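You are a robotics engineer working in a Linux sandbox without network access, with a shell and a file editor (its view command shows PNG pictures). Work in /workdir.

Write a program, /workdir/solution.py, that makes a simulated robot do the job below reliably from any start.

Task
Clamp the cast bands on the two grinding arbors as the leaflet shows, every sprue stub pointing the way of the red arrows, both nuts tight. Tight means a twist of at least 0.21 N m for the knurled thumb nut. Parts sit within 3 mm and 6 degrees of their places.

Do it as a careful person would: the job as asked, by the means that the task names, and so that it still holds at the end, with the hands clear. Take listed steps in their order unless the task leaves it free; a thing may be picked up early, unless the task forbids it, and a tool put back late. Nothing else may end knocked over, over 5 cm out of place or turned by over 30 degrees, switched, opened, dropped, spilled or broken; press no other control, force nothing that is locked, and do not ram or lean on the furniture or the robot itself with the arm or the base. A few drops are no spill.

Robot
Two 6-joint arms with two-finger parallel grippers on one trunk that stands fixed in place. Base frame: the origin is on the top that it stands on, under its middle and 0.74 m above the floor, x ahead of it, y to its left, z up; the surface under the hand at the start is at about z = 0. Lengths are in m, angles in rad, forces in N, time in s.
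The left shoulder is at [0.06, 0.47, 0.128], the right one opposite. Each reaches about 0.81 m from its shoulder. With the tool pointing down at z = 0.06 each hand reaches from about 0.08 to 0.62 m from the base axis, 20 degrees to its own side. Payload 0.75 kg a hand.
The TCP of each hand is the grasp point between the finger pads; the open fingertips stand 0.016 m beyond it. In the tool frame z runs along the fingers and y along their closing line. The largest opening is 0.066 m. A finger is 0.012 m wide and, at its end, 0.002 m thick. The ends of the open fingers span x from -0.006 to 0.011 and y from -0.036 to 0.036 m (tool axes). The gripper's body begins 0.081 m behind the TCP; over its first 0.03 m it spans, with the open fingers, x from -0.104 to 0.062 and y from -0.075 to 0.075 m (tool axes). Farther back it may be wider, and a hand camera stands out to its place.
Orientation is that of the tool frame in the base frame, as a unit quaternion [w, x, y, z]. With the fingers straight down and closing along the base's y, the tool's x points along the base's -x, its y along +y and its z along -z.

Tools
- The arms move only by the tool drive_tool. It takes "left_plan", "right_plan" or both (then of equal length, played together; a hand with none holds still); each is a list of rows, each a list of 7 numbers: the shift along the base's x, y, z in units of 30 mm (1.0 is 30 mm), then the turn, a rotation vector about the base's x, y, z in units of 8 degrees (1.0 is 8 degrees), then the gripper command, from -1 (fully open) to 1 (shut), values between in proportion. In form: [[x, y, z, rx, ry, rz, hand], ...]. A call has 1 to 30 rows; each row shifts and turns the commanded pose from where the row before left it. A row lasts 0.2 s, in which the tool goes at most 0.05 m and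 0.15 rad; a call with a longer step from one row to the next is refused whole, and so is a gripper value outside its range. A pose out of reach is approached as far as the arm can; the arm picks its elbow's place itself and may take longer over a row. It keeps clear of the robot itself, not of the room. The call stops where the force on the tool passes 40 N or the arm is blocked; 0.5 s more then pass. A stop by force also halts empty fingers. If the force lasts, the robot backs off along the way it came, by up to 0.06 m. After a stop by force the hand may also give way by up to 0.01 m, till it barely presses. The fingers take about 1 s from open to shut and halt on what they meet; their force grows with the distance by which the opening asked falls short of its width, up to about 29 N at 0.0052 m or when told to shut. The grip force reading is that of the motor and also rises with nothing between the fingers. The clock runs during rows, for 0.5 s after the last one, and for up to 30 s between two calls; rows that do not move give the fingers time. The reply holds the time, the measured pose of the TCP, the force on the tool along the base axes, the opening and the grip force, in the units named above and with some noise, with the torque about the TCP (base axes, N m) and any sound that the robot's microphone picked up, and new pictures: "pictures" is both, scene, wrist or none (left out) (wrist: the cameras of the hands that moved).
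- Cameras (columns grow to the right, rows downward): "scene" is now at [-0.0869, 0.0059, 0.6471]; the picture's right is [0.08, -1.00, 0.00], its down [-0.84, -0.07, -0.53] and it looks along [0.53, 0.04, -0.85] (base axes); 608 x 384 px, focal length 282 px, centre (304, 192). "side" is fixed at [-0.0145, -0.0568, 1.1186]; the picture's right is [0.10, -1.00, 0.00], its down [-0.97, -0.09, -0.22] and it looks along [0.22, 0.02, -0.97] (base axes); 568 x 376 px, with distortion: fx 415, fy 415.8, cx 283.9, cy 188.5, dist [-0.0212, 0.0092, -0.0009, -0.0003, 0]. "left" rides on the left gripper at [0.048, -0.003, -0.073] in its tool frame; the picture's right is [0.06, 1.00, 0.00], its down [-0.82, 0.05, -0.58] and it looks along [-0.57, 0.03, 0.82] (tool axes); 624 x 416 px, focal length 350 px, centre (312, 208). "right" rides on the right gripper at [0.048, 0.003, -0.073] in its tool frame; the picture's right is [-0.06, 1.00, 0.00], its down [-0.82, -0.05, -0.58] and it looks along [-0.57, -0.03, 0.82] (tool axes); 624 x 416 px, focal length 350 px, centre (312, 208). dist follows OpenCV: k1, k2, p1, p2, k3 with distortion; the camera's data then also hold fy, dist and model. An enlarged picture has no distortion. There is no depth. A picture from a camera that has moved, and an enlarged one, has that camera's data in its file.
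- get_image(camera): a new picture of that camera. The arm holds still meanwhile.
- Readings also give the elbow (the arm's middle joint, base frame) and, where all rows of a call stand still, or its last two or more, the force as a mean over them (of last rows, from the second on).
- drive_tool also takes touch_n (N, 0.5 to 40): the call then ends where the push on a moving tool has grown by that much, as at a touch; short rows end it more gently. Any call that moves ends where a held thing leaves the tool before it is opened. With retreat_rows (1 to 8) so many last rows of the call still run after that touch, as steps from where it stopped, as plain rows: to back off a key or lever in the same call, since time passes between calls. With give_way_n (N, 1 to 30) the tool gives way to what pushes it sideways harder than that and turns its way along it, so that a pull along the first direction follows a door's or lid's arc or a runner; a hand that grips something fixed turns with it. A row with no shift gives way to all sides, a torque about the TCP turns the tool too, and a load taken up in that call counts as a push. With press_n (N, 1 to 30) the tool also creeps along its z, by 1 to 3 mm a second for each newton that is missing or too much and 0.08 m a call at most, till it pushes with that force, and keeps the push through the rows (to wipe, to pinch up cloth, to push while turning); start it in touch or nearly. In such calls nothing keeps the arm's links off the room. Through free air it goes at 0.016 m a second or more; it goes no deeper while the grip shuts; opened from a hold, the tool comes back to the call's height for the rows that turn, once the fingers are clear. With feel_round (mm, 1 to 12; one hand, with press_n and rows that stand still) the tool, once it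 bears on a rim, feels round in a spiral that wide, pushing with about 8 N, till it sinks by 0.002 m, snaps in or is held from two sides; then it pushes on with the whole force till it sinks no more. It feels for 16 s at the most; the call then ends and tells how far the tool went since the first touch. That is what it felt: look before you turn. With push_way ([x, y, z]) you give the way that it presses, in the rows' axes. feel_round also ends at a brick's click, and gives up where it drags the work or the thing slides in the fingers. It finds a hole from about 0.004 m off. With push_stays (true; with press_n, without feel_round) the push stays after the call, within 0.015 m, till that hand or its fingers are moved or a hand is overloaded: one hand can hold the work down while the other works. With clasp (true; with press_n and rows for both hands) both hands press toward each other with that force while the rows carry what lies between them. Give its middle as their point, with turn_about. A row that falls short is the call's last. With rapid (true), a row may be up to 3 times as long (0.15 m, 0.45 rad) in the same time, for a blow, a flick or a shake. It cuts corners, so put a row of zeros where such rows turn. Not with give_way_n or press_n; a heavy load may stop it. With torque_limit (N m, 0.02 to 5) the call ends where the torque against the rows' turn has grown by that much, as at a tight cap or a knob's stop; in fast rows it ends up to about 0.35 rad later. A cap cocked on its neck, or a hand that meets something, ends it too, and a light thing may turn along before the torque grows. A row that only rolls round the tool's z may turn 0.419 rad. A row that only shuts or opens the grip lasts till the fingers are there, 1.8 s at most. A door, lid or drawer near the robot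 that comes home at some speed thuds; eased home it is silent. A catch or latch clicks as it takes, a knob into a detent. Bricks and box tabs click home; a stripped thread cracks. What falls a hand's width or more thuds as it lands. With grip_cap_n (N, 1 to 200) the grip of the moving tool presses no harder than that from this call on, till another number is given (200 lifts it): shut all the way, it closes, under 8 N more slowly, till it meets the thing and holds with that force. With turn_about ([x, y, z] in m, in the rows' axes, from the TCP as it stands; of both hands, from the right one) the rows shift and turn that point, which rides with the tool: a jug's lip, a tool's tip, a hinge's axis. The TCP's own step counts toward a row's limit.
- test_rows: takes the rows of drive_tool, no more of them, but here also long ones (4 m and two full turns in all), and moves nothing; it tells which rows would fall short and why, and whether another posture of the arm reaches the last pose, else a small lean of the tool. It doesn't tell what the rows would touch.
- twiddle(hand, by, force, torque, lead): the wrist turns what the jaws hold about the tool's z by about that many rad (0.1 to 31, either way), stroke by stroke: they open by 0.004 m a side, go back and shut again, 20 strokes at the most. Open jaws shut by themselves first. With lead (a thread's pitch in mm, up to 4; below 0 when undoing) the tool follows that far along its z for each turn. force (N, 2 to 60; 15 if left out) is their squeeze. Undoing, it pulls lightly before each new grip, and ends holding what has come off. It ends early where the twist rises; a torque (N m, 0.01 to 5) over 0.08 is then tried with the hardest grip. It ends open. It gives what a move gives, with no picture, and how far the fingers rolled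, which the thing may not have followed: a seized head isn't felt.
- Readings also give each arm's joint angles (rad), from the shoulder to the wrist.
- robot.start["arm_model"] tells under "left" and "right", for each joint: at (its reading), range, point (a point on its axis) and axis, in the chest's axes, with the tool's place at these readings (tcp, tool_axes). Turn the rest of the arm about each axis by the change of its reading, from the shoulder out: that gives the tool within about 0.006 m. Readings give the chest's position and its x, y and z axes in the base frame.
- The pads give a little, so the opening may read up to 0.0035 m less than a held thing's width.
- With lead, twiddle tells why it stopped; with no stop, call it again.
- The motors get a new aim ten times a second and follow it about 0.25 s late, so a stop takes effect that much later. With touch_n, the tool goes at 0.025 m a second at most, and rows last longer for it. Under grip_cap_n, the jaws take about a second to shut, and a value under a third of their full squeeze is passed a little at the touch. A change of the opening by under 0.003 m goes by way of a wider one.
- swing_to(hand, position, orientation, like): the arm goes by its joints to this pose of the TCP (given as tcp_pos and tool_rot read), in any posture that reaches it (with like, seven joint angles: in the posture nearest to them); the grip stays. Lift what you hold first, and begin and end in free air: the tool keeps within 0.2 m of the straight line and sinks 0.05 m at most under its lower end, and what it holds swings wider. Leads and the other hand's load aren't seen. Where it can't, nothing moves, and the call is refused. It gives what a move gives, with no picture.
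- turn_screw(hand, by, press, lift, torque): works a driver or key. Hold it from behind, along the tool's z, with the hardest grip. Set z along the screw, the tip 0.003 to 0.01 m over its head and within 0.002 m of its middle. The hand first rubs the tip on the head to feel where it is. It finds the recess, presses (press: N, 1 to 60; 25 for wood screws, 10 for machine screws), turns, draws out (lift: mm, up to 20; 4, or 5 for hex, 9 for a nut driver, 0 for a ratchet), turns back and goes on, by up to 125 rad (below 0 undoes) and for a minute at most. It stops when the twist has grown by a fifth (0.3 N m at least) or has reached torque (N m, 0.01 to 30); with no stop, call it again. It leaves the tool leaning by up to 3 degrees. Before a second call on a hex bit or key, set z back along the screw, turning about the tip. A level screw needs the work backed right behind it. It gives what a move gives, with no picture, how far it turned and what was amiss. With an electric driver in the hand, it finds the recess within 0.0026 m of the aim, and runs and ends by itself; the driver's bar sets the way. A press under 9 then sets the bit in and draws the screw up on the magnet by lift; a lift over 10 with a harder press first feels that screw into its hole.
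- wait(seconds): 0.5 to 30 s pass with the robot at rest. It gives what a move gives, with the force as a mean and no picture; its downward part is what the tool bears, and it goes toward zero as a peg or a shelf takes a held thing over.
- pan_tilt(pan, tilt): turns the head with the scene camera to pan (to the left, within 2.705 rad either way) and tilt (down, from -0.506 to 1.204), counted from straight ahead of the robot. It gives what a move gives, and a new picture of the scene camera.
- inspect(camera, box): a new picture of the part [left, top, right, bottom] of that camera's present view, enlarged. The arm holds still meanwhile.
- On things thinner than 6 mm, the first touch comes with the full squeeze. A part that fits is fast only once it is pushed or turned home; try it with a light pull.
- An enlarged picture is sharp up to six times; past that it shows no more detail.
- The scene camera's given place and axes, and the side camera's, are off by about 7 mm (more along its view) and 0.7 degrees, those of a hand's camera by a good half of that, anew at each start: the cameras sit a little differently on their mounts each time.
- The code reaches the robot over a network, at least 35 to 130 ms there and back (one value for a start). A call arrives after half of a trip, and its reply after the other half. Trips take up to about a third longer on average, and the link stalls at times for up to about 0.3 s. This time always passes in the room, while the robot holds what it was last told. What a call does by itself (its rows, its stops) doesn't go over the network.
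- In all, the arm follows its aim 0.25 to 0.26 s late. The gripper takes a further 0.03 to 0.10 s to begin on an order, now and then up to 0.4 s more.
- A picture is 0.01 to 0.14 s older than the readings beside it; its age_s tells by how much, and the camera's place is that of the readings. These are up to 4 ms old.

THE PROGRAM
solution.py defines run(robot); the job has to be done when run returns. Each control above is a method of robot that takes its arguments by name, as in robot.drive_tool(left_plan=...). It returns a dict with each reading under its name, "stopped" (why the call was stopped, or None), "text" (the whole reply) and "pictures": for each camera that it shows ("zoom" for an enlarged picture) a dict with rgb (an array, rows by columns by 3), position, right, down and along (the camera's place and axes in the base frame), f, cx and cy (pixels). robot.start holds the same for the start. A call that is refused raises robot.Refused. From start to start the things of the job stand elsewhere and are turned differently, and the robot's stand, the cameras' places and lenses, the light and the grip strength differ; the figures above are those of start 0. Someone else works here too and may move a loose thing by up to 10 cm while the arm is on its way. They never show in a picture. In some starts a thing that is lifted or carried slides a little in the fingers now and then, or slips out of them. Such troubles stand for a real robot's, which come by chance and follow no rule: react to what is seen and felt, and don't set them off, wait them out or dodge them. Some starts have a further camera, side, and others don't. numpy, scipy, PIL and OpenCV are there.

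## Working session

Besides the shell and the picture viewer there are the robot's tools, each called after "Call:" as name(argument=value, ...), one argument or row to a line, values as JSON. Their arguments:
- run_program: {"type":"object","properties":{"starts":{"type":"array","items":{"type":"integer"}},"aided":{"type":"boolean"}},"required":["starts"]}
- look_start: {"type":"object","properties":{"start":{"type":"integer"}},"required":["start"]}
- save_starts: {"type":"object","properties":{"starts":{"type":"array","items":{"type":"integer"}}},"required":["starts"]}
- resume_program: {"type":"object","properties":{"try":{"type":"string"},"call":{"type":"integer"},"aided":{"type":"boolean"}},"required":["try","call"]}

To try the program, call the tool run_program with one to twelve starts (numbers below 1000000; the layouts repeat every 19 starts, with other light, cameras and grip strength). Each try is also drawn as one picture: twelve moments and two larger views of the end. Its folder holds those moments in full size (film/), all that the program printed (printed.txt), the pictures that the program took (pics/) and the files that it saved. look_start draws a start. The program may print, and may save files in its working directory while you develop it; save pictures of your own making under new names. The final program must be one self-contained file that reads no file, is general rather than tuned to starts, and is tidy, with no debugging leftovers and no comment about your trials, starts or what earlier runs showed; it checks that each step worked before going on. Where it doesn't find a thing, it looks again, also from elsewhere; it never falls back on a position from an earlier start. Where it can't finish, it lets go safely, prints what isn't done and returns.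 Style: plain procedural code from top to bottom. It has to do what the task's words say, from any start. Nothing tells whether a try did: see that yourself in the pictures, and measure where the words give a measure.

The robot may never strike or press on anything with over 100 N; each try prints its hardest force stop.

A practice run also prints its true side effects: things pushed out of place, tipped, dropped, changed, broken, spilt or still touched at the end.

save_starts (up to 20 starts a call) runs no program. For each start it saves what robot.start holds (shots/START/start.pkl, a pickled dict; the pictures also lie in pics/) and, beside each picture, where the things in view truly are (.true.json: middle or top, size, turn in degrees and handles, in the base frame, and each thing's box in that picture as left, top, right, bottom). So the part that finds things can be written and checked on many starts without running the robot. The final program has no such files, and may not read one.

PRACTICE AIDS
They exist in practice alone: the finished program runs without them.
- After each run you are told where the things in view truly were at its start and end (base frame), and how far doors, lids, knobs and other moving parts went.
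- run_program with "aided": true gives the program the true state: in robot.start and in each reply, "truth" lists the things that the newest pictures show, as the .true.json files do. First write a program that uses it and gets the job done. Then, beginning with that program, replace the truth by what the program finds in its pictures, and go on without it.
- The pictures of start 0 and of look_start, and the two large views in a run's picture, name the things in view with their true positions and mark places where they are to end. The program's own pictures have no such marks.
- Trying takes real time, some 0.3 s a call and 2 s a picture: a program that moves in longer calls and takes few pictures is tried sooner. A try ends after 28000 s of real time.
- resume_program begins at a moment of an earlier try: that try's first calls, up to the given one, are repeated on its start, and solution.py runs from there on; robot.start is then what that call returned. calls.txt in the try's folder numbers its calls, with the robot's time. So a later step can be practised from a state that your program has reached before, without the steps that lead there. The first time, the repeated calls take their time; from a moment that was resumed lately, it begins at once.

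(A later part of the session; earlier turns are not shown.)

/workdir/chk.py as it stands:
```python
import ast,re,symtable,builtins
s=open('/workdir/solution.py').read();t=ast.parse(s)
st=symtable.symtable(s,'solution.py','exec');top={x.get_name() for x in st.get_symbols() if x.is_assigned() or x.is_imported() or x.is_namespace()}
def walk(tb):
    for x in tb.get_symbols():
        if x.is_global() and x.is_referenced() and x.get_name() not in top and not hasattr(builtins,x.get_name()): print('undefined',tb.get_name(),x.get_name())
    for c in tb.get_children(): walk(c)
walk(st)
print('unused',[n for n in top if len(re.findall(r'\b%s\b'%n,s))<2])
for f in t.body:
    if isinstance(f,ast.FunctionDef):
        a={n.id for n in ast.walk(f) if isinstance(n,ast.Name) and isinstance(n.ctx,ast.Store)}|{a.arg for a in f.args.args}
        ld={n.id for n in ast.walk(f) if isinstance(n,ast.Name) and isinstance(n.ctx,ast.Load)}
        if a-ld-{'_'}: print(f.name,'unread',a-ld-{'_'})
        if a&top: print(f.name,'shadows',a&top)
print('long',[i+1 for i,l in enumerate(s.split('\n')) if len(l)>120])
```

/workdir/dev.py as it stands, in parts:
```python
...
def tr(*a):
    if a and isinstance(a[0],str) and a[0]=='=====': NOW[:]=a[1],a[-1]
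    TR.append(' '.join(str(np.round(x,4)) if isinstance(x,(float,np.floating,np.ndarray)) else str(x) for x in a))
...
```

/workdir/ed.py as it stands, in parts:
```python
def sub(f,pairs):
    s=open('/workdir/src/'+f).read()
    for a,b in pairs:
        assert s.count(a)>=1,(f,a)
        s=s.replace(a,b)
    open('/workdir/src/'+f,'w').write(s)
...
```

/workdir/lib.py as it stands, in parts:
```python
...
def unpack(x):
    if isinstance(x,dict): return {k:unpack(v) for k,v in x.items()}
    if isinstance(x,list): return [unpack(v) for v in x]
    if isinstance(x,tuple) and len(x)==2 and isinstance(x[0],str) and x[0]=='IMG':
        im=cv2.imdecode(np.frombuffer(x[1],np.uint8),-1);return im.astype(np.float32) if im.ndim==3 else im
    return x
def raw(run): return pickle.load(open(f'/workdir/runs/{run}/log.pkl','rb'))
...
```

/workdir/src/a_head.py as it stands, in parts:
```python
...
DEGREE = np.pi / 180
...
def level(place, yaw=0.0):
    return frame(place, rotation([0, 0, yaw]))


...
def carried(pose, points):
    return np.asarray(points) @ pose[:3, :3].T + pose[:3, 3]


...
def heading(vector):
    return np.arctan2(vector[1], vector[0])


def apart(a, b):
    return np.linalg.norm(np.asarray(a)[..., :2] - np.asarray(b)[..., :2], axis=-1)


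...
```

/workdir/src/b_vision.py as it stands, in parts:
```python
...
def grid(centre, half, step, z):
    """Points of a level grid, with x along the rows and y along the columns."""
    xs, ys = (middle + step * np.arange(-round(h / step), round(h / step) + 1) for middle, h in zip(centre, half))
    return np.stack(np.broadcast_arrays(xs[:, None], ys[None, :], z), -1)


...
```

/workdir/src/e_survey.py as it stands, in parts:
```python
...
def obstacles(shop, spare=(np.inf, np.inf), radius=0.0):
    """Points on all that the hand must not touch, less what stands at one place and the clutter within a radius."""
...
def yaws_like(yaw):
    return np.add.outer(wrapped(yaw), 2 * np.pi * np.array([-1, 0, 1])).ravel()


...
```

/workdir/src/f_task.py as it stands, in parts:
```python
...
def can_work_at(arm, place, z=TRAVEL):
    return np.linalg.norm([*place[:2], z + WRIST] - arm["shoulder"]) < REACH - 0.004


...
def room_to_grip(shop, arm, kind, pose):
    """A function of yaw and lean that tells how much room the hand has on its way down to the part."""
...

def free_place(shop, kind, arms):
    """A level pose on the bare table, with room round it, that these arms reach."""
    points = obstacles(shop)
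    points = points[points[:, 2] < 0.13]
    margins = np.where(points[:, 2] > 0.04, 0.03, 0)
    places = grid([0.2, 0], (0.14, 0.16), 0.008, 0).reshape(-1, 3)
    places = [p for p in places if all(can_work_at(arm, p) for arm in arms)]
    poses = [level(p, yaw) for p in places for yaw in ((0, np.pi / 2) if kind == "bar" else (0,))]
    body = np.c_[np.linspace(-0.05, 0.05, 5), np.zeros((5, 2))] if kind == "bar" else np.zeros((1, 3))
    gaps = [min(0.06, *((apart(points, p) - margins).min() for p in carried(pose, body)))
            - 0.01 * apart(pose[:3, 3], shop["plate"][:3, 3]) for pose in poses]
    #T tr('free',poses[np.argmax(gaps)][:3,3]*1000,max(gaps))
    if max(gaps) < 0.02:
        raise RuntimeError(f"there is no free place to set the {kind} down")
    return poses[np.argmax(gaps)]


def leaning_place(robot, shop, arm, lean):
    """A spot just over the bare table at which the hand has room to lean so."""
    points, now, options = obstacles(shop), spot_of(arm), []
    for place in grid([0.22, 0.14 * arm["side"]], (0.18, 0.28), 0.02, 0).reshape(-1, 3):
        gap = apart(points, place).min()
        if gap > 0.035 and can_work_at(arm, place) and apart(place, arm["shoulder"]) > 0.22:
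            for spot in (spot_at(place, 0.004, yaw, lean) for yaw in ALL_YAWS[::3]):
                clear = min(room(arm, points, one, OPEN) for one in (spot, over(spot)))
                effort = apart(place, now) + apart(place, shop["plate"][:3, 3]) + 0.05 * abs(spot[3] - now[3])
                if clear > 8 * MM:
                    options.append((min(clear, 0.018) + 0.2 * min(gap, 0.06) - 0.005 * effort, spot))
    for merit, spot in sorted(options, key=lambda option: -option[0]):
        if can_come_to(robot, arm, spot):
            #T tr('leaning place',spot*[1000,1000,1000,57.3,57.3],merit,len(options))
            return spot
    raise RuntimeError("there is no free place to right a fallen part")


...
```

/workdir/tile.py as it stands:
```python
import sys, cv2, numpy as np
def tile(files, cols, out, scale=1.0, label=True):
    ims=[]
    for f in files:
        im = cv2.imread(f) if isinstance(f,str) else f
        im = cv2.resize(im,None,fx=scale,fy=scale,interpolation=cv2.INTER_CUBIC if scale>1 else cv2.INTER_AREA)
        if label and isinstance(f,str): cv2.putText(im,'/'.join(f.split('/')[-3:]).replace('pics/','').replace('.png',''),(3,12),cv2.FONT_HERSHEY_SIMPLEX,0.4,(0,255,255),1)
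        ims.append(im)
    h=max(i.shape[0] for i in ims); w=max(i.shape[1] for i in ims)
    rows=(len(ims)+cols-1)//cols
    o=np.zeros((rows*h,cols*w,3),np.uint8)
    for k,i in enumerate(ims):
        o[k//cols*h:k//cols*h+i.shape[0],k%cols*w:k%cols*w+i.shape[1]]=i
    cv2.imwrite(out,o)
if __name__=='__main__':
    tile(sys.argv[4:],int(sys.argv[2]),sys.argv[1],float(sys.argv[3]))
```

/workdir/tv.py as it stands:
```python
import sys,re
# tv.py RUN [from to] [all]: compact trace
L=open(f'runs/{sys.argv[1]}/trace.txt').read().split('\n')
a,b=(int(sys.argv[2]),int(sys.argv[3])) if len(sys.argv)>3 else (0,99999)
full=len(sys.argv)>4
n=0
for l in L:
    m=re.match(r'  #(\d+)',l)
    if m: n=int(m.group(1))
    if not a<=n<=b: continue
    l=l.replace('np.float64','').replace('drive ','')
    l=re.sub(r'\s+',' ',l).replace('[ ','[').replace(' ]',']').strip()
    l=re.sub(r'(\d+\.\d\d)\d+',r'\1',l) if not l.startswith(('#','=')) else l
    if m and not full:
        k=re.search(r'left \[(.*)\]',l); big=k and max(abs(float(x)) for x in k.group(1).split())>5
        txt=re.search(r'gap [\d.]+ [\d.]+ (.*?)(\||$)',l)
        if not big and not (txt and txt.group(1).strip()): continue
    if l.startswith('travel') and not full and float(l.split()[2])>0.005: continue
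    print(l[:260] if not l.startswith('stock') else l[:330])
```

View /workdir/v/a.png

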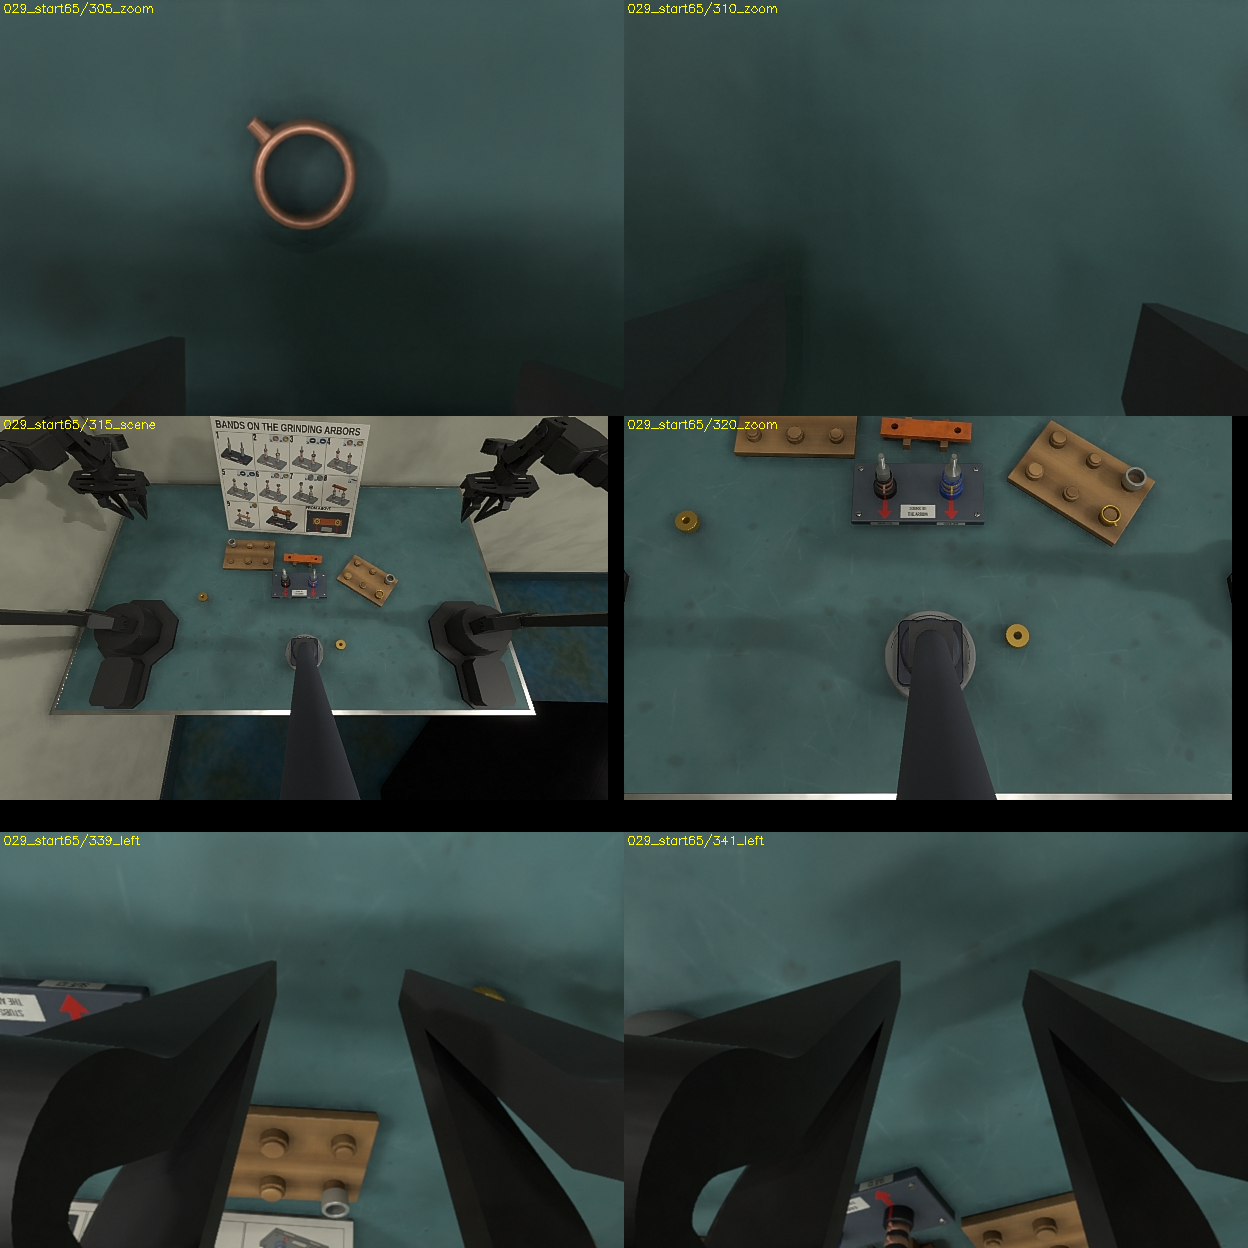

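```bash
cd /workdir; cat lib.py | head -60; for r in runs/0{17,18,19,20,21,22,23,27,29}_*; do n=$(basename $r); [ -f $r/trace.txt ] || continue; echo "$n hand-overs $(grep -c '^ *free' $r/trace.txt) surveys $(grep -c '^ *stock' $r/trace.txt) $(grep '^ *free' $r/trace.txt | sed 's/np.float64//; s/  */ /g' | cut -c6-32 | sort -u | head -2| tr '\n' ' ')"; done
```

```text
import pickle,glob
for _f in sorted(glob.glob('/workdir/src/[a-y]_*.py')): exec(compile(open(_f).read(),_f,'exec'))
np.set_printoptions(precision=4, suppress=True, linewidth=200)
from tile import tile
def unpack(x):
    if isinstance(x,dict): return {k:unpack(v) for k,v in x.items()}
    if isinstance(x,list): return [unpack(v) for v in x]
    if isinstance(x,tuple) and len(x)==2 and isinstance(x[0],str) and x[0]=='IMG':
        im=cv2.imdecode(np.frombuffer(x[1],np.uint8),-1);return im.astype(np.float32) if im.ndim==3 else im
    return x
def raw(run): return pickle.load(open(f'/workdir/runs/{run}/log.pkl','rb'))
def load(run,tags=None): return [(t,unpack(k) if tags is None or t in tags else k) for t,k in raw(run)]
def pic(r): return list(r['pictures'].values())[0]
def draw(v,P,scale=1,col=(0,255,255),im=None,gain=1.3):
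    if im is None: im=cv2.resize(np.clip(v['rgb'][...,::-1]*gain,0,255).astype(np.uint8),None,fx=scale,fy=scale,interpolation=cv2.INTER_CUBIC)
    for u in (project(v,P)+0.5)*scale-0.5:
        if 0<=u[0]<im.shape[1]-1 and 0<=u[1]<im.shape[0]-1: im[int(round(u[1])),int(round(u[0]))]=col
    return im
def crop(im,u,h):
    im=cv2.copyMakeBorder(im,h,h,h,h,0);x,y=np.clip(np.round(u).astype(int),0,[im.shape[1]-2*h,im.shape[0]-2*h]);return im[y:y+2*h,x:x+2*h].copy()
def kind_of(n):
    for k in SHAPES:
        if all(w in n for w in k.split()): return k
def truth(s):
    import json
    T={}
    for f in glob.glob(f'/workdir/shots/{s}/pics/*.true.json'):
        for t in json.load(open(f))['things']:
            if 'centre' in t: T[(t['name'],tuple(t['centre']))]=t
    return list(T.values())
017_start1 hand-overs 0 surveys 0 
018_start0 hand-overs 0 surveys 2 
018_start10 hand-overs 0 surveys 2 
018_start11 hand-overs 0 surveys 2 
018_start13 hand-overs 0 surveys 2 
018_start2 hand-overs 0 surveys 2 
018_start5 hand-overs 0 surveys 2 
018_start6 hand-overs 0 surveys 2 
018_start7 hand-overs 0 surveys 2 
019_start1 hand-overs 1 surveys 2 [160. -40. 0.] 0.059 
019_start14 hand-overs 0 surveys 1 
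019_start15 hand-overs 0 surveys 1 
019_start16 hand-overs 2 surveys 3 [ 64. -80. 0.] 0.0471 
019_start17 hand-overs 5 surveys 2 [160. -40. 0.] 0.0589 [168. -40. 0.] 0.059 
019_start19 hand-overs 2 surveys 3 [120. 64. 0.] 0.059 
019_start4 hand-overs 2 surveys 1 [168. -40. 0.] 0.059 
019_start8 hand-overs 9 surveys 9 [112. 56. 0.] 0.0589 [120. 16. 0.] 0.059 
020_start16 hand-overs 6 surveys 15 [ 64. -80. 0.] 0.0471 [ 64. -80. 0.] 0.0478 
020_start21 hand-overs 3 surveys 3 [160. 64. 0.] 0.059 
020_start25 hand-overs 8 surveys 56 [168. 24. 0.] 0.059 
020_start26 hand-overs 7 surveys 18 [104. -64. 0.] 0.0584 [168. -40. 0.] 0.059 
020_start8 hand-overs 4 surveys 18 [120. 16. 0.] 0.059 
021_start27 hand-overs 4 surveys 39 [112. 40. 0.] 0.0589 
021_start28 hand-overs 1 surveys 5 [ 72. -80. 0.] 0.0486 
021_start29 hand-overs 3 surveys 3 [160. 16. 0.] 0.0589 
021_start30 hand-overs 2 surveys 19 [ 96. -72. 0.] 0.0582 
021_start31 hand-overs 2 surveys 6 [80. 80. 0.] 0.0517 
021_start32 hand-overs 4 surveys 5 [152. -48. 0.] 0.0589 
022_start28 hand-overs 2 surveys 51 [ 72. -80. 0.] 0.0487 [64. 80. 0.] 0.0491 
022_start29 hand-overs 4 surveys 4 [160. 16. 0.] 0.0589 
022_start30 hand-overs 6 surveys 13 [ 96. -72. 0.] 0.0582 [136. -72. 0.] 0.041 
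022_start33 hand-overs 3 surveys 6 [296. 24. 0.] 0.0569 [312. 16. 0.] 0.0546 
022_start34 hand-overs 1 surveys 2 [ 264. -112. 0.] 0.0585 
022_start35 hand-overs 4 surveys 48 [ 72. -80. 0.] 0.0527 
023_start41 hand-overs 4 surveys 1 [120. -48. 0.] 0.0587 
023_start43 hand-overs 2 surveys 1 [168. 64. 0.] 0.0586 
023_start44 hand-overs 3 surveys 7 [152. 56. 0.] 0.0589 
023_start45 hand-overs 3 surveys 1 [152. -32. 0.] 0.0589 
023_start47 hand-overs 0 surveys 1 
023_start48 hand-overs 4 surveys 3 [168. 16. 0.] 0.0589 
023_start49 hand-overs 2 surveys 1 [104. -72. 0.] 0.0583 
023_start51 hand-overs 2 surveys 1 [160. -32. 0.] 0.0589 
027_start38 hand-overs 3 surveys 1 [112. 64. 0.] 0.0589 
027_start39 hand-overs 3 surveys 1 [160. -32. 0.] 0.0589 
027_start40 hand-overs 4 surveys 2 [168. 64. 0.] 0.059 
027_start42 hand-overs 2 surveys 1 [152. -24. 0.] 0.0589 
027_start46 hand-overs 0 surveys 3 
027_start50 hand-overs 2 surveys 1 [80. 80. 0.] 0.0549 
029_start52 hand-overs 0 surveys 2 
029_start53 hand-overs 0 surveys 1 
029_start54 hand-overs 3 surveys 1 [ 72. -80. 0.] 0.0503 
029_start55 hand-overs 3 surveys 1 [152. -32. 0.] 0.0589 
029_start56 hand-overs 0 surveys 1 
029_start57 hand-overs 3 surveys 1 [112. 72. 0.] 0.0589 
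029_start58 hand-overs 3 surveys 1 [160. -56. 0.] 0.0589 
029_start59 hand-overs 3 surveys 1 [160. 56. 0.] 0.0589 
029_start61 hand-overs 2 surveys 1 [168. -32. 0.] 0.0589 
029_start65 hand-overs 2 surveys 4 [120. 24. 0.] 0.0589 
029_start69 hand-overs 2 surveys 1 [72. 80. 0.] 0.0526 
029_start71 hand-overs 3 surveys 1 [320. 8. 0.] 0.0534 
```

```bash
cd /workdir; for n in 023_start44 023_start48 027_start40 027_start46 029_start52 019_start1 019_start17 019_start19 019_start16; do echo "#### $n"; python3 tv.py $n | grep -B6 -m3 -n '^stock' | tail -n +3 | grep -v "^--" | cut -c1-150 | tail -16; done
```

```text
#### 023_start44
78-plan [-70.00 9.29] 0.01 0.01 0.02
79-upright yellow band [118.71 -108.42 20.86] score 0.82 sup 0.97
80-stub 100.00 0.76
81-held [2.86 0.10 17.05] change [0.6 0.1 -0.6 -0.2 0.3 -0.] [(0.96), (0.96)]
82-offset [-0.47 -0.57]
83-placed [-0.8 -0. 1. 0.1 0. 0.] sup 0.96 tint 0.89 stub 0.57
84:stock bar(352,-80)0.73 black(-66,-404)0.20 blue (174,-88)0.28 large(213,-193)0.75 nut(307,-205)0.76 nut(162,275)0.71 rose (193,-141)0.68 small(289,
85-===== black spacer right [-0.066 -0.404 0.021] attempt 0
86-upright black spacer [-38.95 -405.71 21.23] score 0.11 sup 0.08
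87-fallen [-48.62 -400.26 42.04] tilt 76.90 -45.73 foot 31.22 score 0.22 sup 0.41
88-upright black spacer [-70.52 -421.46 20.96] score 0.11 sup 0.05
89-fallen [-74.85 -411.05 9.26] tilt 80.70 89.71 foot -1.5 score 0.25 sup 0.53
90:stock bar(352,-80)0.73 black(245,74)0.20 blue (174,-88)0.28 large(213,-193)0.75 nut(307,-205)0.77 nut(162,275)0.72 rose (193,-140)0.68 small(289,29
#### 023_start48
157-fallen [222.55 -221.19 28.91] tilt 1.95 -141.02 foot 21.48 score 0.62 sup 0.76
158-plan [-0.00 0.] 0.01 0.04 0.02
159-upright large collar [222.73 -220.90 21.91] score 0.87 sup 0.98
160-held [2.50 -0.03 21.31] change [0.1 -0.1 1. -0. 0.1 -0.] [(0.95), (0.95)]
161-offset [-1.34 0.23]
162-placed [-1.7 0. 1.8 0.1 -0. -0.] sup 0.95 tint 0.97 stub 1
163:stock nut(148,233)0.74 nut(352,-171)0.72
164:stock bar(340,-34)0.72 nut(353,-171)0.77 nut(148,233)0.74
#### 027_start40
165-===== nut right [0.326 -0.142 0.] attempt 0
166-upright nut [327.08 -142.16 1.00] score 0.78 sup 0.97
167-free [168. 64. 0.] 0.05
168-plan [59.99 60.] 0.01 0.02 0.02
169-upright nut [301.40 -168.38 2.11] score -0.0 sup 0.0
170-fallen [333.78 -139.59 12.46] tilt 105.04 -119.99 foot -1.5 score 0.0 sup 0.01
171:stock nut(324,-90)0.73 nut(402,-111)0.72
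#### 027_start46
136-held [2.65 0.16 18.71] change [-0.1 -0. 0.1 -0. -0.1 -0.] [(0.81), (0.81)]
137-placed [0.4 -1.8 -0.8 -0.2 0.1 -0.1] sup 0.78 tint 0.88 stub 1
138-===== nut left [0.167 0.308 0.] attempt 0
139-upright nut [167.06 305.88 0.74] score 0.76 sup 0.97
140-plan [79.99 70.] 0.01 0.01 0.03
141-upright nut [167.03 305.71 -0.23] score 0.75 sup 0.90
142:stock nut(162,304)0.74 nut(16,-97)0.68
160-placed [-0.6 0.4 -1.2 -0.1 0.1 0.] sup 0.83 tint 0.73 stub 1
161-===== nut right [0.016 -0.097 0.] attempt 0
162-upright nut [16.58 -97.14 0.28] score 0.79 sup 0.88
163-plan [-40. 0.] 0.01 0.01 0.02
164-upright nut [-9.61 -120.34 1.87] score -0.0 sup 0.0
165-fallen [23.33 -91.55 11.65] tilt 90.00 -158.41 foot -1.5 score 0.0 sup 0.0
166:stock nut(55,-178)0.70
#### 029_start52
141-===== nut left [0.07 0.146 0.] attempt 0
142-upright nut [71.44 145.17 1.85] score 0.79 sup 0.99
143-plan [0.00 0.] 0.01 0.04 0.02
144-upright nut [70.49 145.04 1.24] score 0.63 sup 0.97
145-#376 504.9 l F [-3.4, 12.1, -2.6] T 0.14 gap 0.0 17.1 heard: thud | to [142.7 25.5 118. 0. 0.] left [-0.4 -0.2 -2.8 -0. -0.1]
146-placed [-1.6 -0.7 -0.2 0. -0.2 -0.] sup 0.13 tint 0.00 stub 1
147:stock nut(326,-238)0.72 nut(111,67)0.69
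#### 019_start1
112-placed [-1.1 0.4 1.9 -0. -0.2 0.] sup 0.98 tint 0.74 stub 1
113-===== large collar right [0.317 -0.324 0.021] attempt 0
114-upright large collar [327.34 -341.14 -0.67] score 0.02 sup 0.14
115-fallen [328.06 -343.38 3.59] tilt 19.93 161.02 foot -7.37 score 0.01 sup 0.22
116-upright large collar [323.01 -346.05 21.07] score 0.01 sup 0.25
117-fallen [303.65 -346.37 22.37] tilt 44.38 61.72 foot 8.32 score 0.01 sup 0.19
118:stock bar(374,-42)0.70 large(268,-375)0.72 nut(346,160)0.76 nut(49,-246)0.74
#### 019_start17
144-===== nut left [0.411 0.13 0.] attempt 0
145-upright nut [408.85 131.98 0.45] score 0.79 sup 0.95
146-free [168. -40. 0.] 0.05
147-plan [-170. -60.] 0.00 0.00 0.02
148-upright nut [383.48 106.74 0.] score -0.0 sup 0.0
149-fallen [402.32 134.58 9.] tilt 90.00 -57.60 foot -4.15 score 0.0 sup 0.0
150:stock nut(338,80)0.72
#### 019_start19
74-===== blue spacer left [0.16 0.323 0.021] attempt 0
75-upright blue spacer [162.18 322.89 23.5] score 0.97 sup 0.98
76-plan [-0.00 0.] 0.01 0.03 0.02
77-upright blue spacer [161.26 322.01 23.5] score 0.95 sup 0.95
78-held [4.01 -0.26 17.15] change [0.5 -0.3 0.4 -0.3 -0.8 -0.] [(1.0), (0.99)]
79-placed [-1.8 0.4 0.4 -0.1 0.2 0.] sup 0.88 tint 0.83 stub 1
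80:stock bar(323,176)0.70 large(286,-232)0.68 nut(128,-159)0.76 nut(323,50)0.73 small(227,372)0.71 yello(228,-215)0.36
81:stock bar(323,176)0.70 large(286,-232)0.68 nut(129,-158)0.79 nut(323,50)0.73 small(227,372)0.71 yello(227,-216)0.49
#### 019_start16
84-stub 117.00 0.54
85-plan [-62.99 -0.69] 0.01 0.02 0.02
86-upright rose band [64.45 106.32 23.09] score 0.80 sup 0.93
87-stub 117.50 0.71
88-held [2.99 0.26 16.77] change [-0.6 0.3 -0.1 -0.1 0.1 1.] [(0.94), (0.96)]
89-placed [-0.3 -0.1 1.4 0.1 0.1 -0.] sup 0.93 tint 0.90 stub 0.62
90:stock bar(282,48)0.77 large(189,-321)0.73 nut(238,-105)0.78 nut(242,282)0.75 small(96,228)0.78
91-travel 1 0.00
92:stock bar(282,48)0.77 large(189,-321)0.73 nut(238,-105)0.80 nut(242,282)0.75 small(96,228)0.78
```

```bash
cd /workdir; cat > fp1.py <<'E'
from lib import *
import os
def options(shop,arms):
    points = obstacles(shop); points = points[points[:, 2] < 0.13]
    margins = np.where(points[:, 2] > 0.04, 0.03, 0)
    places = grid([0.2, 0], (0.14, 0.16), 0.008, 0).reshape(-1, 3)
    places = np.array([p for p in places if all(can_work_at(arm, p) for arm in arms)])
    gaps=np.array([min(0.06,(apart(points,p)-margins).min()) for p in places])
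    return places,gaps
seen=set()
for r in sorted(glob.glob('runs/029_*')+glob.glob('runs/023_*')+glob.glob('runs/027_*')):
    n=os.path.basename(r); s=int(n.split('start')[1])
    if s%19 in seen: continue
    seen.add(s%19)
    L=raw(n); shop=unpack([k for t,k in L if t=='shop'][0]['shop']); arms=[k['arm'] for t,k in L if t=='cal0']
    places,gaps=options(shop,arms); R=apart(places,[0,0]); dp=apart(places,shop['plate'][:3,3])
    out=f"{s%19:2d} plate {np.round(shop['plate'][:2,3]*1000)} "
    for w in (0,0.3,0.6,1.0):
        m=gaps-0.01*dp+w*np.minimum(R,0.17); i=m.argmax()
        out+=f"| {np.round(places[i,:2]*1000).astype(int)} g{gaps[i]*1000:.0f} r{R[i]*1000:.0f} "
    far=R>0.165; out+=f" far best gap {gaps[far].max()*1000:.0f} {np.round(places[far][gaps[far].argmax(),:2]*1000)}"
    print(out)
E
python3 fp1.py
```

```text
 3 plate [231.  12.] | [120 -48] g60 r129 | [128 -72] g58 r147 | [128 -72] g58 r147 | [128 -72] g58 r147  far best gap 36 [152.  72.]
 5 plate [273. -31.] | [168  64] g60 r180 | [168  64] g60 r180 | [168  64] g60 r180 | [168  64] g60 r180  far best gap 60 [152.  72.]
 6 plate [256.  18.] | [152  56] g60 r162 | [152  72] g60 r168 | [152  72] g60 r168 | [152  72] g60 r168  far best gap 60 [152.  72.]
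 7 plate [264. -35.] | [152 -32] g60 r155 | [152 -72] g60 r168 | [160 -64] g59 r172 | [160 -64] g59 r172  far best gap 60 [152. -72.]
 9 plate [162.  12.] | [64 80] g50 r102 | [232   0] g31 r232 | [232   0] g31 r232 | [232   0] g31 r232  far best gap 31 [232.   0.]
10 plate [275.  13.] | [168  16] g60 r169 | [168  32] g60 r171 | [168  32] g60 r171 | [168  32] g60 r171  far best gap 60 [152.  72.]
11 plate [273. -32.] | [104 -72] g60 r126 | [152 -72] g48 r168 | [152 -72] g48 r168 | [176 -64] g47 r187  far best gap 48 [152. -72.]
13 plate [271. -35.] | [160 -32] g60 r163 | [160 -64] g60 r172 | [160 -64] g60 r172 | [160 -64] g60 r172  far best gap 60 [152. -72.]
 0 plate [224.  66.] | [112  64] g60 r129 | [152 -72] g60 r168 | [152 -72] g60 r168 | [152 -72] g60 r168  far best gap 60 [152. -72.]
 1 plate [267. -30.] | [160 -32] g60 r163 | [160 -64] g60 r172 | [160 -64] g60 r172 | [160 -64] g60 r172  far best gap 60 [152. -72.]
 2 plate [272.  63.] | [168  64] g60 r180 | [168  64] g60 r180 | [168  64] g60 r180 | [168  64] g60 r180  far best gap 60 [152.  72.]
 4 plate [257. -27.] | [152 -24] g60 r154 | [152  72] g60 r168 | [152  72] g60 r168 | [152  72] g60 r168  far best gap 60 [152.  72.]
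 8 plate [210.  16.] | [104  48] g60 r115 | [104  72] g60 r126 | [104  72] g60 r126 | [344   0] g24 r344  far best gap 24 [344.   0.]
12 plate [171. -36.] | [80 80] g56 r113 | [80 80] g56 r113 | [240  48] g30 r245 | [240  48] g30 r245  far best gap 30 [240.  48.]
14 plate [178. -17.] | [ 72 -80] g56 r108 | [320   8] g52 r320 | [320   8] g52 r320 | [320   8] g52 r320  far best gap 52 [320.   8.]
15 plate [172.   9.] | [72 80] g56 r108 | [256 -24] g42 r257 | [256 -24] g42 r257 | [256 -24] g42 r257  far best gap 42 [256. -24.]
16 plate [172. -34.] | [ 72 -80] g51 r108 | [256 -40] g44 r259 | [256 -40] g44 r259 | [256 -40] g44 r259  far best gap 44 [256. -40.]
17 plate [263. -33.] | [152 -32] g60 r155 | [160 -64] g59 r172 | [160 -64] g59 r172 | [160 -64] g59 r172  far best gap 60 [152. -72.]
18 plate [116.  14.] | [208 -56] g52 r215 | [208 -56] g52 r215 | [208 -56] g52 r215 | [208 -56] g52 r215  far best gap 52 [208. -56.]
```

```bash
cd /workdir; cat > fp2.py <<'E'
exec(open('fp1.py').read().split('seen=set()')[0])
seen=set()
for r in sorted(glob.glob('runs/029_*')+glob.glob('runs/023_*')+glob.glob('runs/027_*')):
    n=os.path.basename(r); s=int(n.split('start')[1])
    if s%19 in seen: continue
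    seen.add(s%19)
    L=raw(n); shop=unpack([k for t,k in L if t=='shop'][0]['shop']); arms=[k['arm'] for t,k in L if t=='cal0']
    places,gaps=options(shop,arms); R=apart(places,[0,0]); dp=apart(places,shop['plate'][:3,3])
    out=f"{s%19:2d} plate {np.round(shop['plate'][:2,3]*1000)} "
    for w in (0,0.3):
        m=gaps-0.01*dp+w*np.minimum(R,0.17); i=m.argmax()
        out+=f"| {np.round(places[i,:2]*1000).astype(int)} g{gaps[i]*1000:.0f} r{R[i]*1000:.0f} "
        for arm in arms:
            c=room_to_grip(shop,arm,'yellow band',level(places[i]))
            ys=np.arange(-180,180,20)*DEGREE
            out+=''.join('#' if max(c(y) for y in yaws_like(y0))>0.008 else '+' if max(c(y) for y in yaws_like(y0))>0.002 else '.' for y0 in ys)+' '
    print(out)
E
python3 fp2.py
```

```text
 3 plate [231.  12.] | [120 -48] g60 r129 +########..###.#++ +###.####..#####++ | [128 -72] g58 r147 #########...##.### ####.####...###### 
 5 plate [273. -31.] | [168  64] g60 r180 #######..#####.### ####.##..######### | [168  64] g60 r180 #######..#####.### ####.##..######### 
 6 plate [256.  18.] | [152  56] g60 r162 ########...###.### ####.###...####### | [152  72] g60 r168 ########..+###.### ####.###..+####### 
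 7 plate [264. -35.] | [152 -32] g60 r155 #######.....##.### ####.##.....###### | [152 -72] g60 r168 ########...###.### ####.###...####### 
 9 plate [162.  12.] | [64 80] g50 r102 #....#+...###..+#. #.....+...#####+#. | [232   0] g31 r232 .................. .................. 
10 plate [275.  13.] | [168  16] g60 r169 #######.....##.### ####.##.....###### | [168  32] g60 r171 #######....+##.### ####.##....+###### 
11 plate [273. -32.] | [104 -72] g60 r126 ##############.+.. ####.##########+.. | [152 -72] g48 r168 ########...###.### ####.###...####### 
13 plate [271. -35.] | [160 -32] g60 r163 #######.....##.### ####.##.....###### | [160 -64] g60 r172 ########..+###.### ####.###..+####### 
 0 plate [224.  66.] | [112  64] g60 r129 +..####.....##.### +..#.##.....###### | [152 -72] g60 r168 ###########..#.### ####.######..##### 
 1 plate [267. -30.] | [160 -32] g60 r163 #######.....##.### ####.##.....###### | [160 -64] g60 r172 ########..+###.### ####.###..+####### 
 2 plate [272.  63.] | [168  64] g60 r180 #######.....##.### ####.##.....###### | [168  64] g60 r180 #######.....##.### ####.##.....###### 
 4 plate [257. -27.] | [152 -24] g60 r154 #######.....##.### ####.##.....###### | [152  72] g60 r168 #######..#####.### ####.##..######### 
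 8 plate [210.  16.] | [104  48] g60 r115 ...####++..###.### ...#.##++..####### | [104  72] g60 r126 #..+####..+###.### #..+.###..+####### 
12 plate [171. -36.] | [80 80] g56 r113 #...##...#####.### #....#...######### | [80 80] g56 r113 #...##...#####.### #....#...######### 
14 plate [178. -17.] | [ 72 -80] g56 r108 #########..###.... ####.####..####... | [320   8] g52 r320 #######.....###.## ###.###.....###### 
15 plate [172.   9.] | [72 80] g56 r108 #...###...####.### #....##...######## | [256 -24] g42 r257 ..++.+.######.+... ..+..+.######.+... 
16 plate [172. -34.] | [ 72 -80] g51 r108 ######+#...#+#.... ####.#+#...#+##... | [256 -40] g44 r259 ...+++#++#####+... ....++#++#####++.. 
17 plate [263. -33.] | [152 -32] g60 r155 #######.....##.### ####.##.....###### | [160 -64] g59 r172 ########...+##.### ####.###...+###### 
18 plate [116.  14.] | [208 -56] g52 r215 .#############.#.. .##..#########+#.. | [208 -56] g52 r215 .#############.#.. .##..#########+#.. 
```

```bash
cd /workdir; cp -r src src_v6; cat > ch1.py <<'E'
from ed import *
sub('src/f_task.py',[
('''    """A level pose on the bare table, with room round it, that these arms reach."""
''','''    """A level pose on the bare table, with room round it, that these arms reach.

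    Places away from the trunk count more, since a small part can get lost under its foot.
    """
'''),
('''    gaps = [min(0.06, *((apart(points, p) - margins).min() for p in carried(pose, body)))
            - 0.01 * apart(pose[:3, 3], shop["plate"][:3, 3]) for pose in poses]
    #T tr('free',poses[np.argmax(gaps)][:3,3]*1000,max(gaps))
    if max(gaps) < 0.02:
        raise RuntimeError(f"there is no free place to set the {kind} down")
    return poses[np.argmax(gaps)]
''','''    gaps = [min(0.06, *((apart(points, p) - margins).min() for p in carried(pose, body))) for pose in poses]
    merits = [gap + 0.1 * from_trunk(pose[:, 3]) - 0.01 * apart(pose[:, 3], shop["plate"][:, 3]) if gap > 0.02 else 0
              for gap, pose in zip(gaps, poses)]
    #T tr('free',poses[np.argmax(merits)][:3,3]*1000,gaps[np.argmax(merits)])
    if max(merits) == 0:
        raise RuntimeError(f"there is no free place to set the {kind} down")
    return poses[np.argmax(merits)]
'''),
('''def free_place(shop, kind, arms):''','''def from_trunk(place):
    return min(apart(place, [0, 0]), 0.17)


def free_place(shop, kind, arms):'''),
('''                    options.append((min(clear, 0.018) + 0.2 * min(gap, 0.06) - 0.005 * effort, spot))
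''','''                    merit = min(clear, 0.018) + 0.2 * min(gap, 0.06) + 0.03 * from_trunk(place) - 0.005 * effort
                    options.append((merit, spot))
''')])
E
cat ed.py | head -20; python3 ch1.py; cat > fp3.py <<'E'
from lib import *
import os
seen=set()
for r in sorted(glob.glob('runs/029_*')+glob.glob('runs/023_*')+glob.glob('runs/027_*')):
    n=os.path.basename(r); s=int(n.split('start')[1])
    if s%19 in seen: continue
    seen.add(s%19)
    L=raw(n); shop=unpack([k for t,k in L if t=='shop'][0]['shop']); arms=[k['arm'] for t,k in L if t=='cal0']
    p=free_place(shop,'rose band',arms); out=f"{s%19:2d} {np.round(p[:2,3]*1000)} r{apart(p[:,3],[0,0])*1000:.0f} "
    for arm in arms:
        c=room_to_grip(shop,arm,'yellow band',p); ys=np.arange(-180,180,20)*DEGREE
        out+=''.join('#' if max(c(y) for y in yaws_like(y0))>0.008 else '+' if max(c(y) for y in yaws_like(y0))>0.002 else '.' for y0 in ys)+' '
    try: b=free_place(shop,'bar',arms); out+=f" bar {np.round(b[:2,3]*1000)} {np.degrees(heading(b[:,0])):.0f}"
    except RuntimeError as e: out+=str(e)
    print(out)
E
python3 fp3.py
```

```text
def sub(f,pairs):
    s=open('/workdir/src/'+f).read()
    for a,b in pairs:
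        assert s.count(a)>=1,(f,a)
        s=s.replace(a,b)
    open('/workdir/src/'+f,'w').write(s)
def swap(f,name,new):
    import re
    s=open('/workdir/src/'+f).read()
    m=re.search(r'(?ms)^(@lru_cache\(None\)\n)?def %s\(.*?(?=^\n\n(def |@|# --|[A-Z_]+ =)|\n*\Z)'%name,s);assert m,(f,name)
    s=s[:m.start()]+(new.strip('\n')+'\n' if new else '')+s[m.end()+(0 if new else 2):]
    open('/workdir/src/'+f,'w').write(s)
 3 [120. -48.] r129 +########..###.#++ +###.####..#####++  bar [128. -32.] 90
 5 [168.  64.] r180 #######..#####.### ####.##..#########  bar [128.  72.] 0
 6 [152.  56.] r162 ########...###.### ####.###...#######  bar [144.  48.] 90
 7 [152. -32.] r155 #######.....##.### ####.##.....######  bar [152. -64.] 90
 9 [64. 80.] r102 #....#+...###..+#. #.....+...#####+#.  bar [ 80. -80.] 90
10 [168.  16.] r169 #######.....##.### ####.##.....######  bar [168.  40.] 90
11 [104. -72.] r126 ##############.+.. ####.##########+..  bar [128. -72.] 0
13 [160. -32.] r163 #######.....##.### ####.##.....######  bar [160. -32.] 90
 0 [112.  64.] r129 +..####.....##.### +..#.##.....######  bar [120.  72.] 90
 1 [160. -32.] r163 #######.....##.### ####.##.....######  bar [160. -40.] 90
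 2 [168.  64.] r180 #######.....##.### ####.##.....######  bar [168.  64.] 90
 4 [152. -24.] r154 #######.....##.### ####.##.....######  bar [152.  16.] 90
 8 [104.  48.] r115 ...####++..###.### ...#.##++..#######  bar [104.   0.] 90
12 [80. 80.] r113 #...##...#####.### #....#...#########  bar [80. 80.] 0
14 [ 72. -80.] r108 #########..###.... ####.####..####...  bar [328.   8.] 90
15 [72. 80.] r108 #...###...####.### #....##...########  bar [256. -32.] 90
16 [ 72. -80.] r108 ######+#...#+#.... ####.#+#...#+##...  bar [ 88. -72.] 90
17 [152. -32.] r155 #######.....##.### ####.##.....######  bar [152. -32.] 90
18 [208. -56.] r215 .#############.#.. .##..#########+#..  bar [280. -32.] 90Traceback (most recent call last):
  File "/workdir/ch1.py", line 2, in <module>
    sub('src/f_task.py',[
    ~~~^^^^^^^^^^^^^^^^^^
    ('''    """A level pose on the bare table, with room round it, that these arms reach."""
    ^^^^^^^^^^^^^^^^^^^^^^^^^^^^^^^^^^^^^^^^^^^^^^^^^^^^^^^^^^^^^^^^^^^^^^^^^^^^^^^^^^^^^^^^
    ...<26 lines>...
                        options.append((merit, spot))
                        ^^^^^^^^^^^^^^^^^^^^^^^^^^^^^
    ''')])
    ^^^^^^
  File "/workdir/ed.py", line 2, in sub
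    s=open('/workdir/src/'+f).read()
      ~~~~^^^^^^^^^^^^^^^^^^^
FileNotFoundError: [Errno 2] No such file or directory: '/workdir/src/src/f_task.py'
```

```bash
cd /workdir; sed -i "s#sub('src/f_task.py'#sub('f_task.py'#" ch1.py; python3 ch1.py && python3 fp3.py; cat build.sh; ./build.sh dev 0 0; python3 chk.py | tail -5
```

```text
 3 [120. -72.] r140 #########...##.### ####.####...######  bar [128. -72.] 90
 5 [168.  64.] r180 #######..#####.### ####.##..#########  bar [128.  72.] 0
 6 [152.  72.] r168 ########..+###.### ####.###..+#######  bar [152.  72.] 90
 7 [152. -72.] r168 ########...###.### ####.###...#######  bar [152. -72.] 90
 9 [64. 80.] r102 #....#+...###..+#. #.....+...#####+#.  bar [ 80. -80.] 90
10 [168.  32.] r171 #######....+##.### ####.##....+######  bar [168.  40.] 90
11 [104. -72.] r126 ##############.+.. ####.##########+..  bar [128. -72.] 0
13 [160. -64.] r172 ########..+###.### ####.###..+#######  bar [160. -64.] 90
 0 [152. -72.] r168 ###########..#.### ####.######..#####  bar [120.  72.] 90
 1 [160. -64.] r172 ########..+###.### ####.###..+#######  bar [160. -64.] 90
 2 [168.  64.] r180 #######.....##.### ####.##.....######  bar [168.  64.] 90
 4 [152.  72.] r168 #######..#####.### ####.##..#########  bar [152.  72.] 90
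 8 [104.  72.] r126 #..+####..+###.### #..+.###..+#######  bar [104.  72.] 90
12 [80. 80.] r113 #...##...#####.### #....#...#########  bar [336.   0.] 90
14 [320.   8.] r320 #######.....###.## ###.###.....######  bar [328.   8.] 90
15 [72. 80.] r108 #...###...####.### #....##...########  bar [256. -32.] 90
16 [ 72. -80.] r108 ######+#...#+#.... ####.#+#...#+##...  bar [ 88. -72.] 90
17 [152. -72.] r168 ########...###.### ####.###...#######  bar [152. -72.] 90
18 [208. -56.] r215 .#############.#.. .##..#########+#..  bar [280. -32.] 90
#!/bin/bash
# build.sh exp|dev|final
cd /workdir
case $1 in
 exp) cat src/*.py | sed 's/^\( *\)#T /\1/' > solution.py; echo 'STRESS=SEED=0' >> solution.py; cat exp.py dev.py >> solution.py;;
 dev) cat src/*.py | sed 's/^\( *\)#T /\1/' > solution.py; echo "STRESS=${2:-0};SEED=${3:-0};ROWS=(${4:-7},${5:-36})" >> solution.py; cat dev.py >> solution.py;;
 final) cat src/*.py | grep -v '^ *#T ' > solution.py;;
esac
python3 -c "import ast;ast.parse(open('solution.py').read())"; python3 -m pyflakes solution.py 2>/dev/null | head; wc -l solution.py
1947 solution.py
unused []
long [777, 915, 1061, 1530, 1640, 1903, 1906, 1911, 1919, 1928, 1929, 1934, 1939]
```

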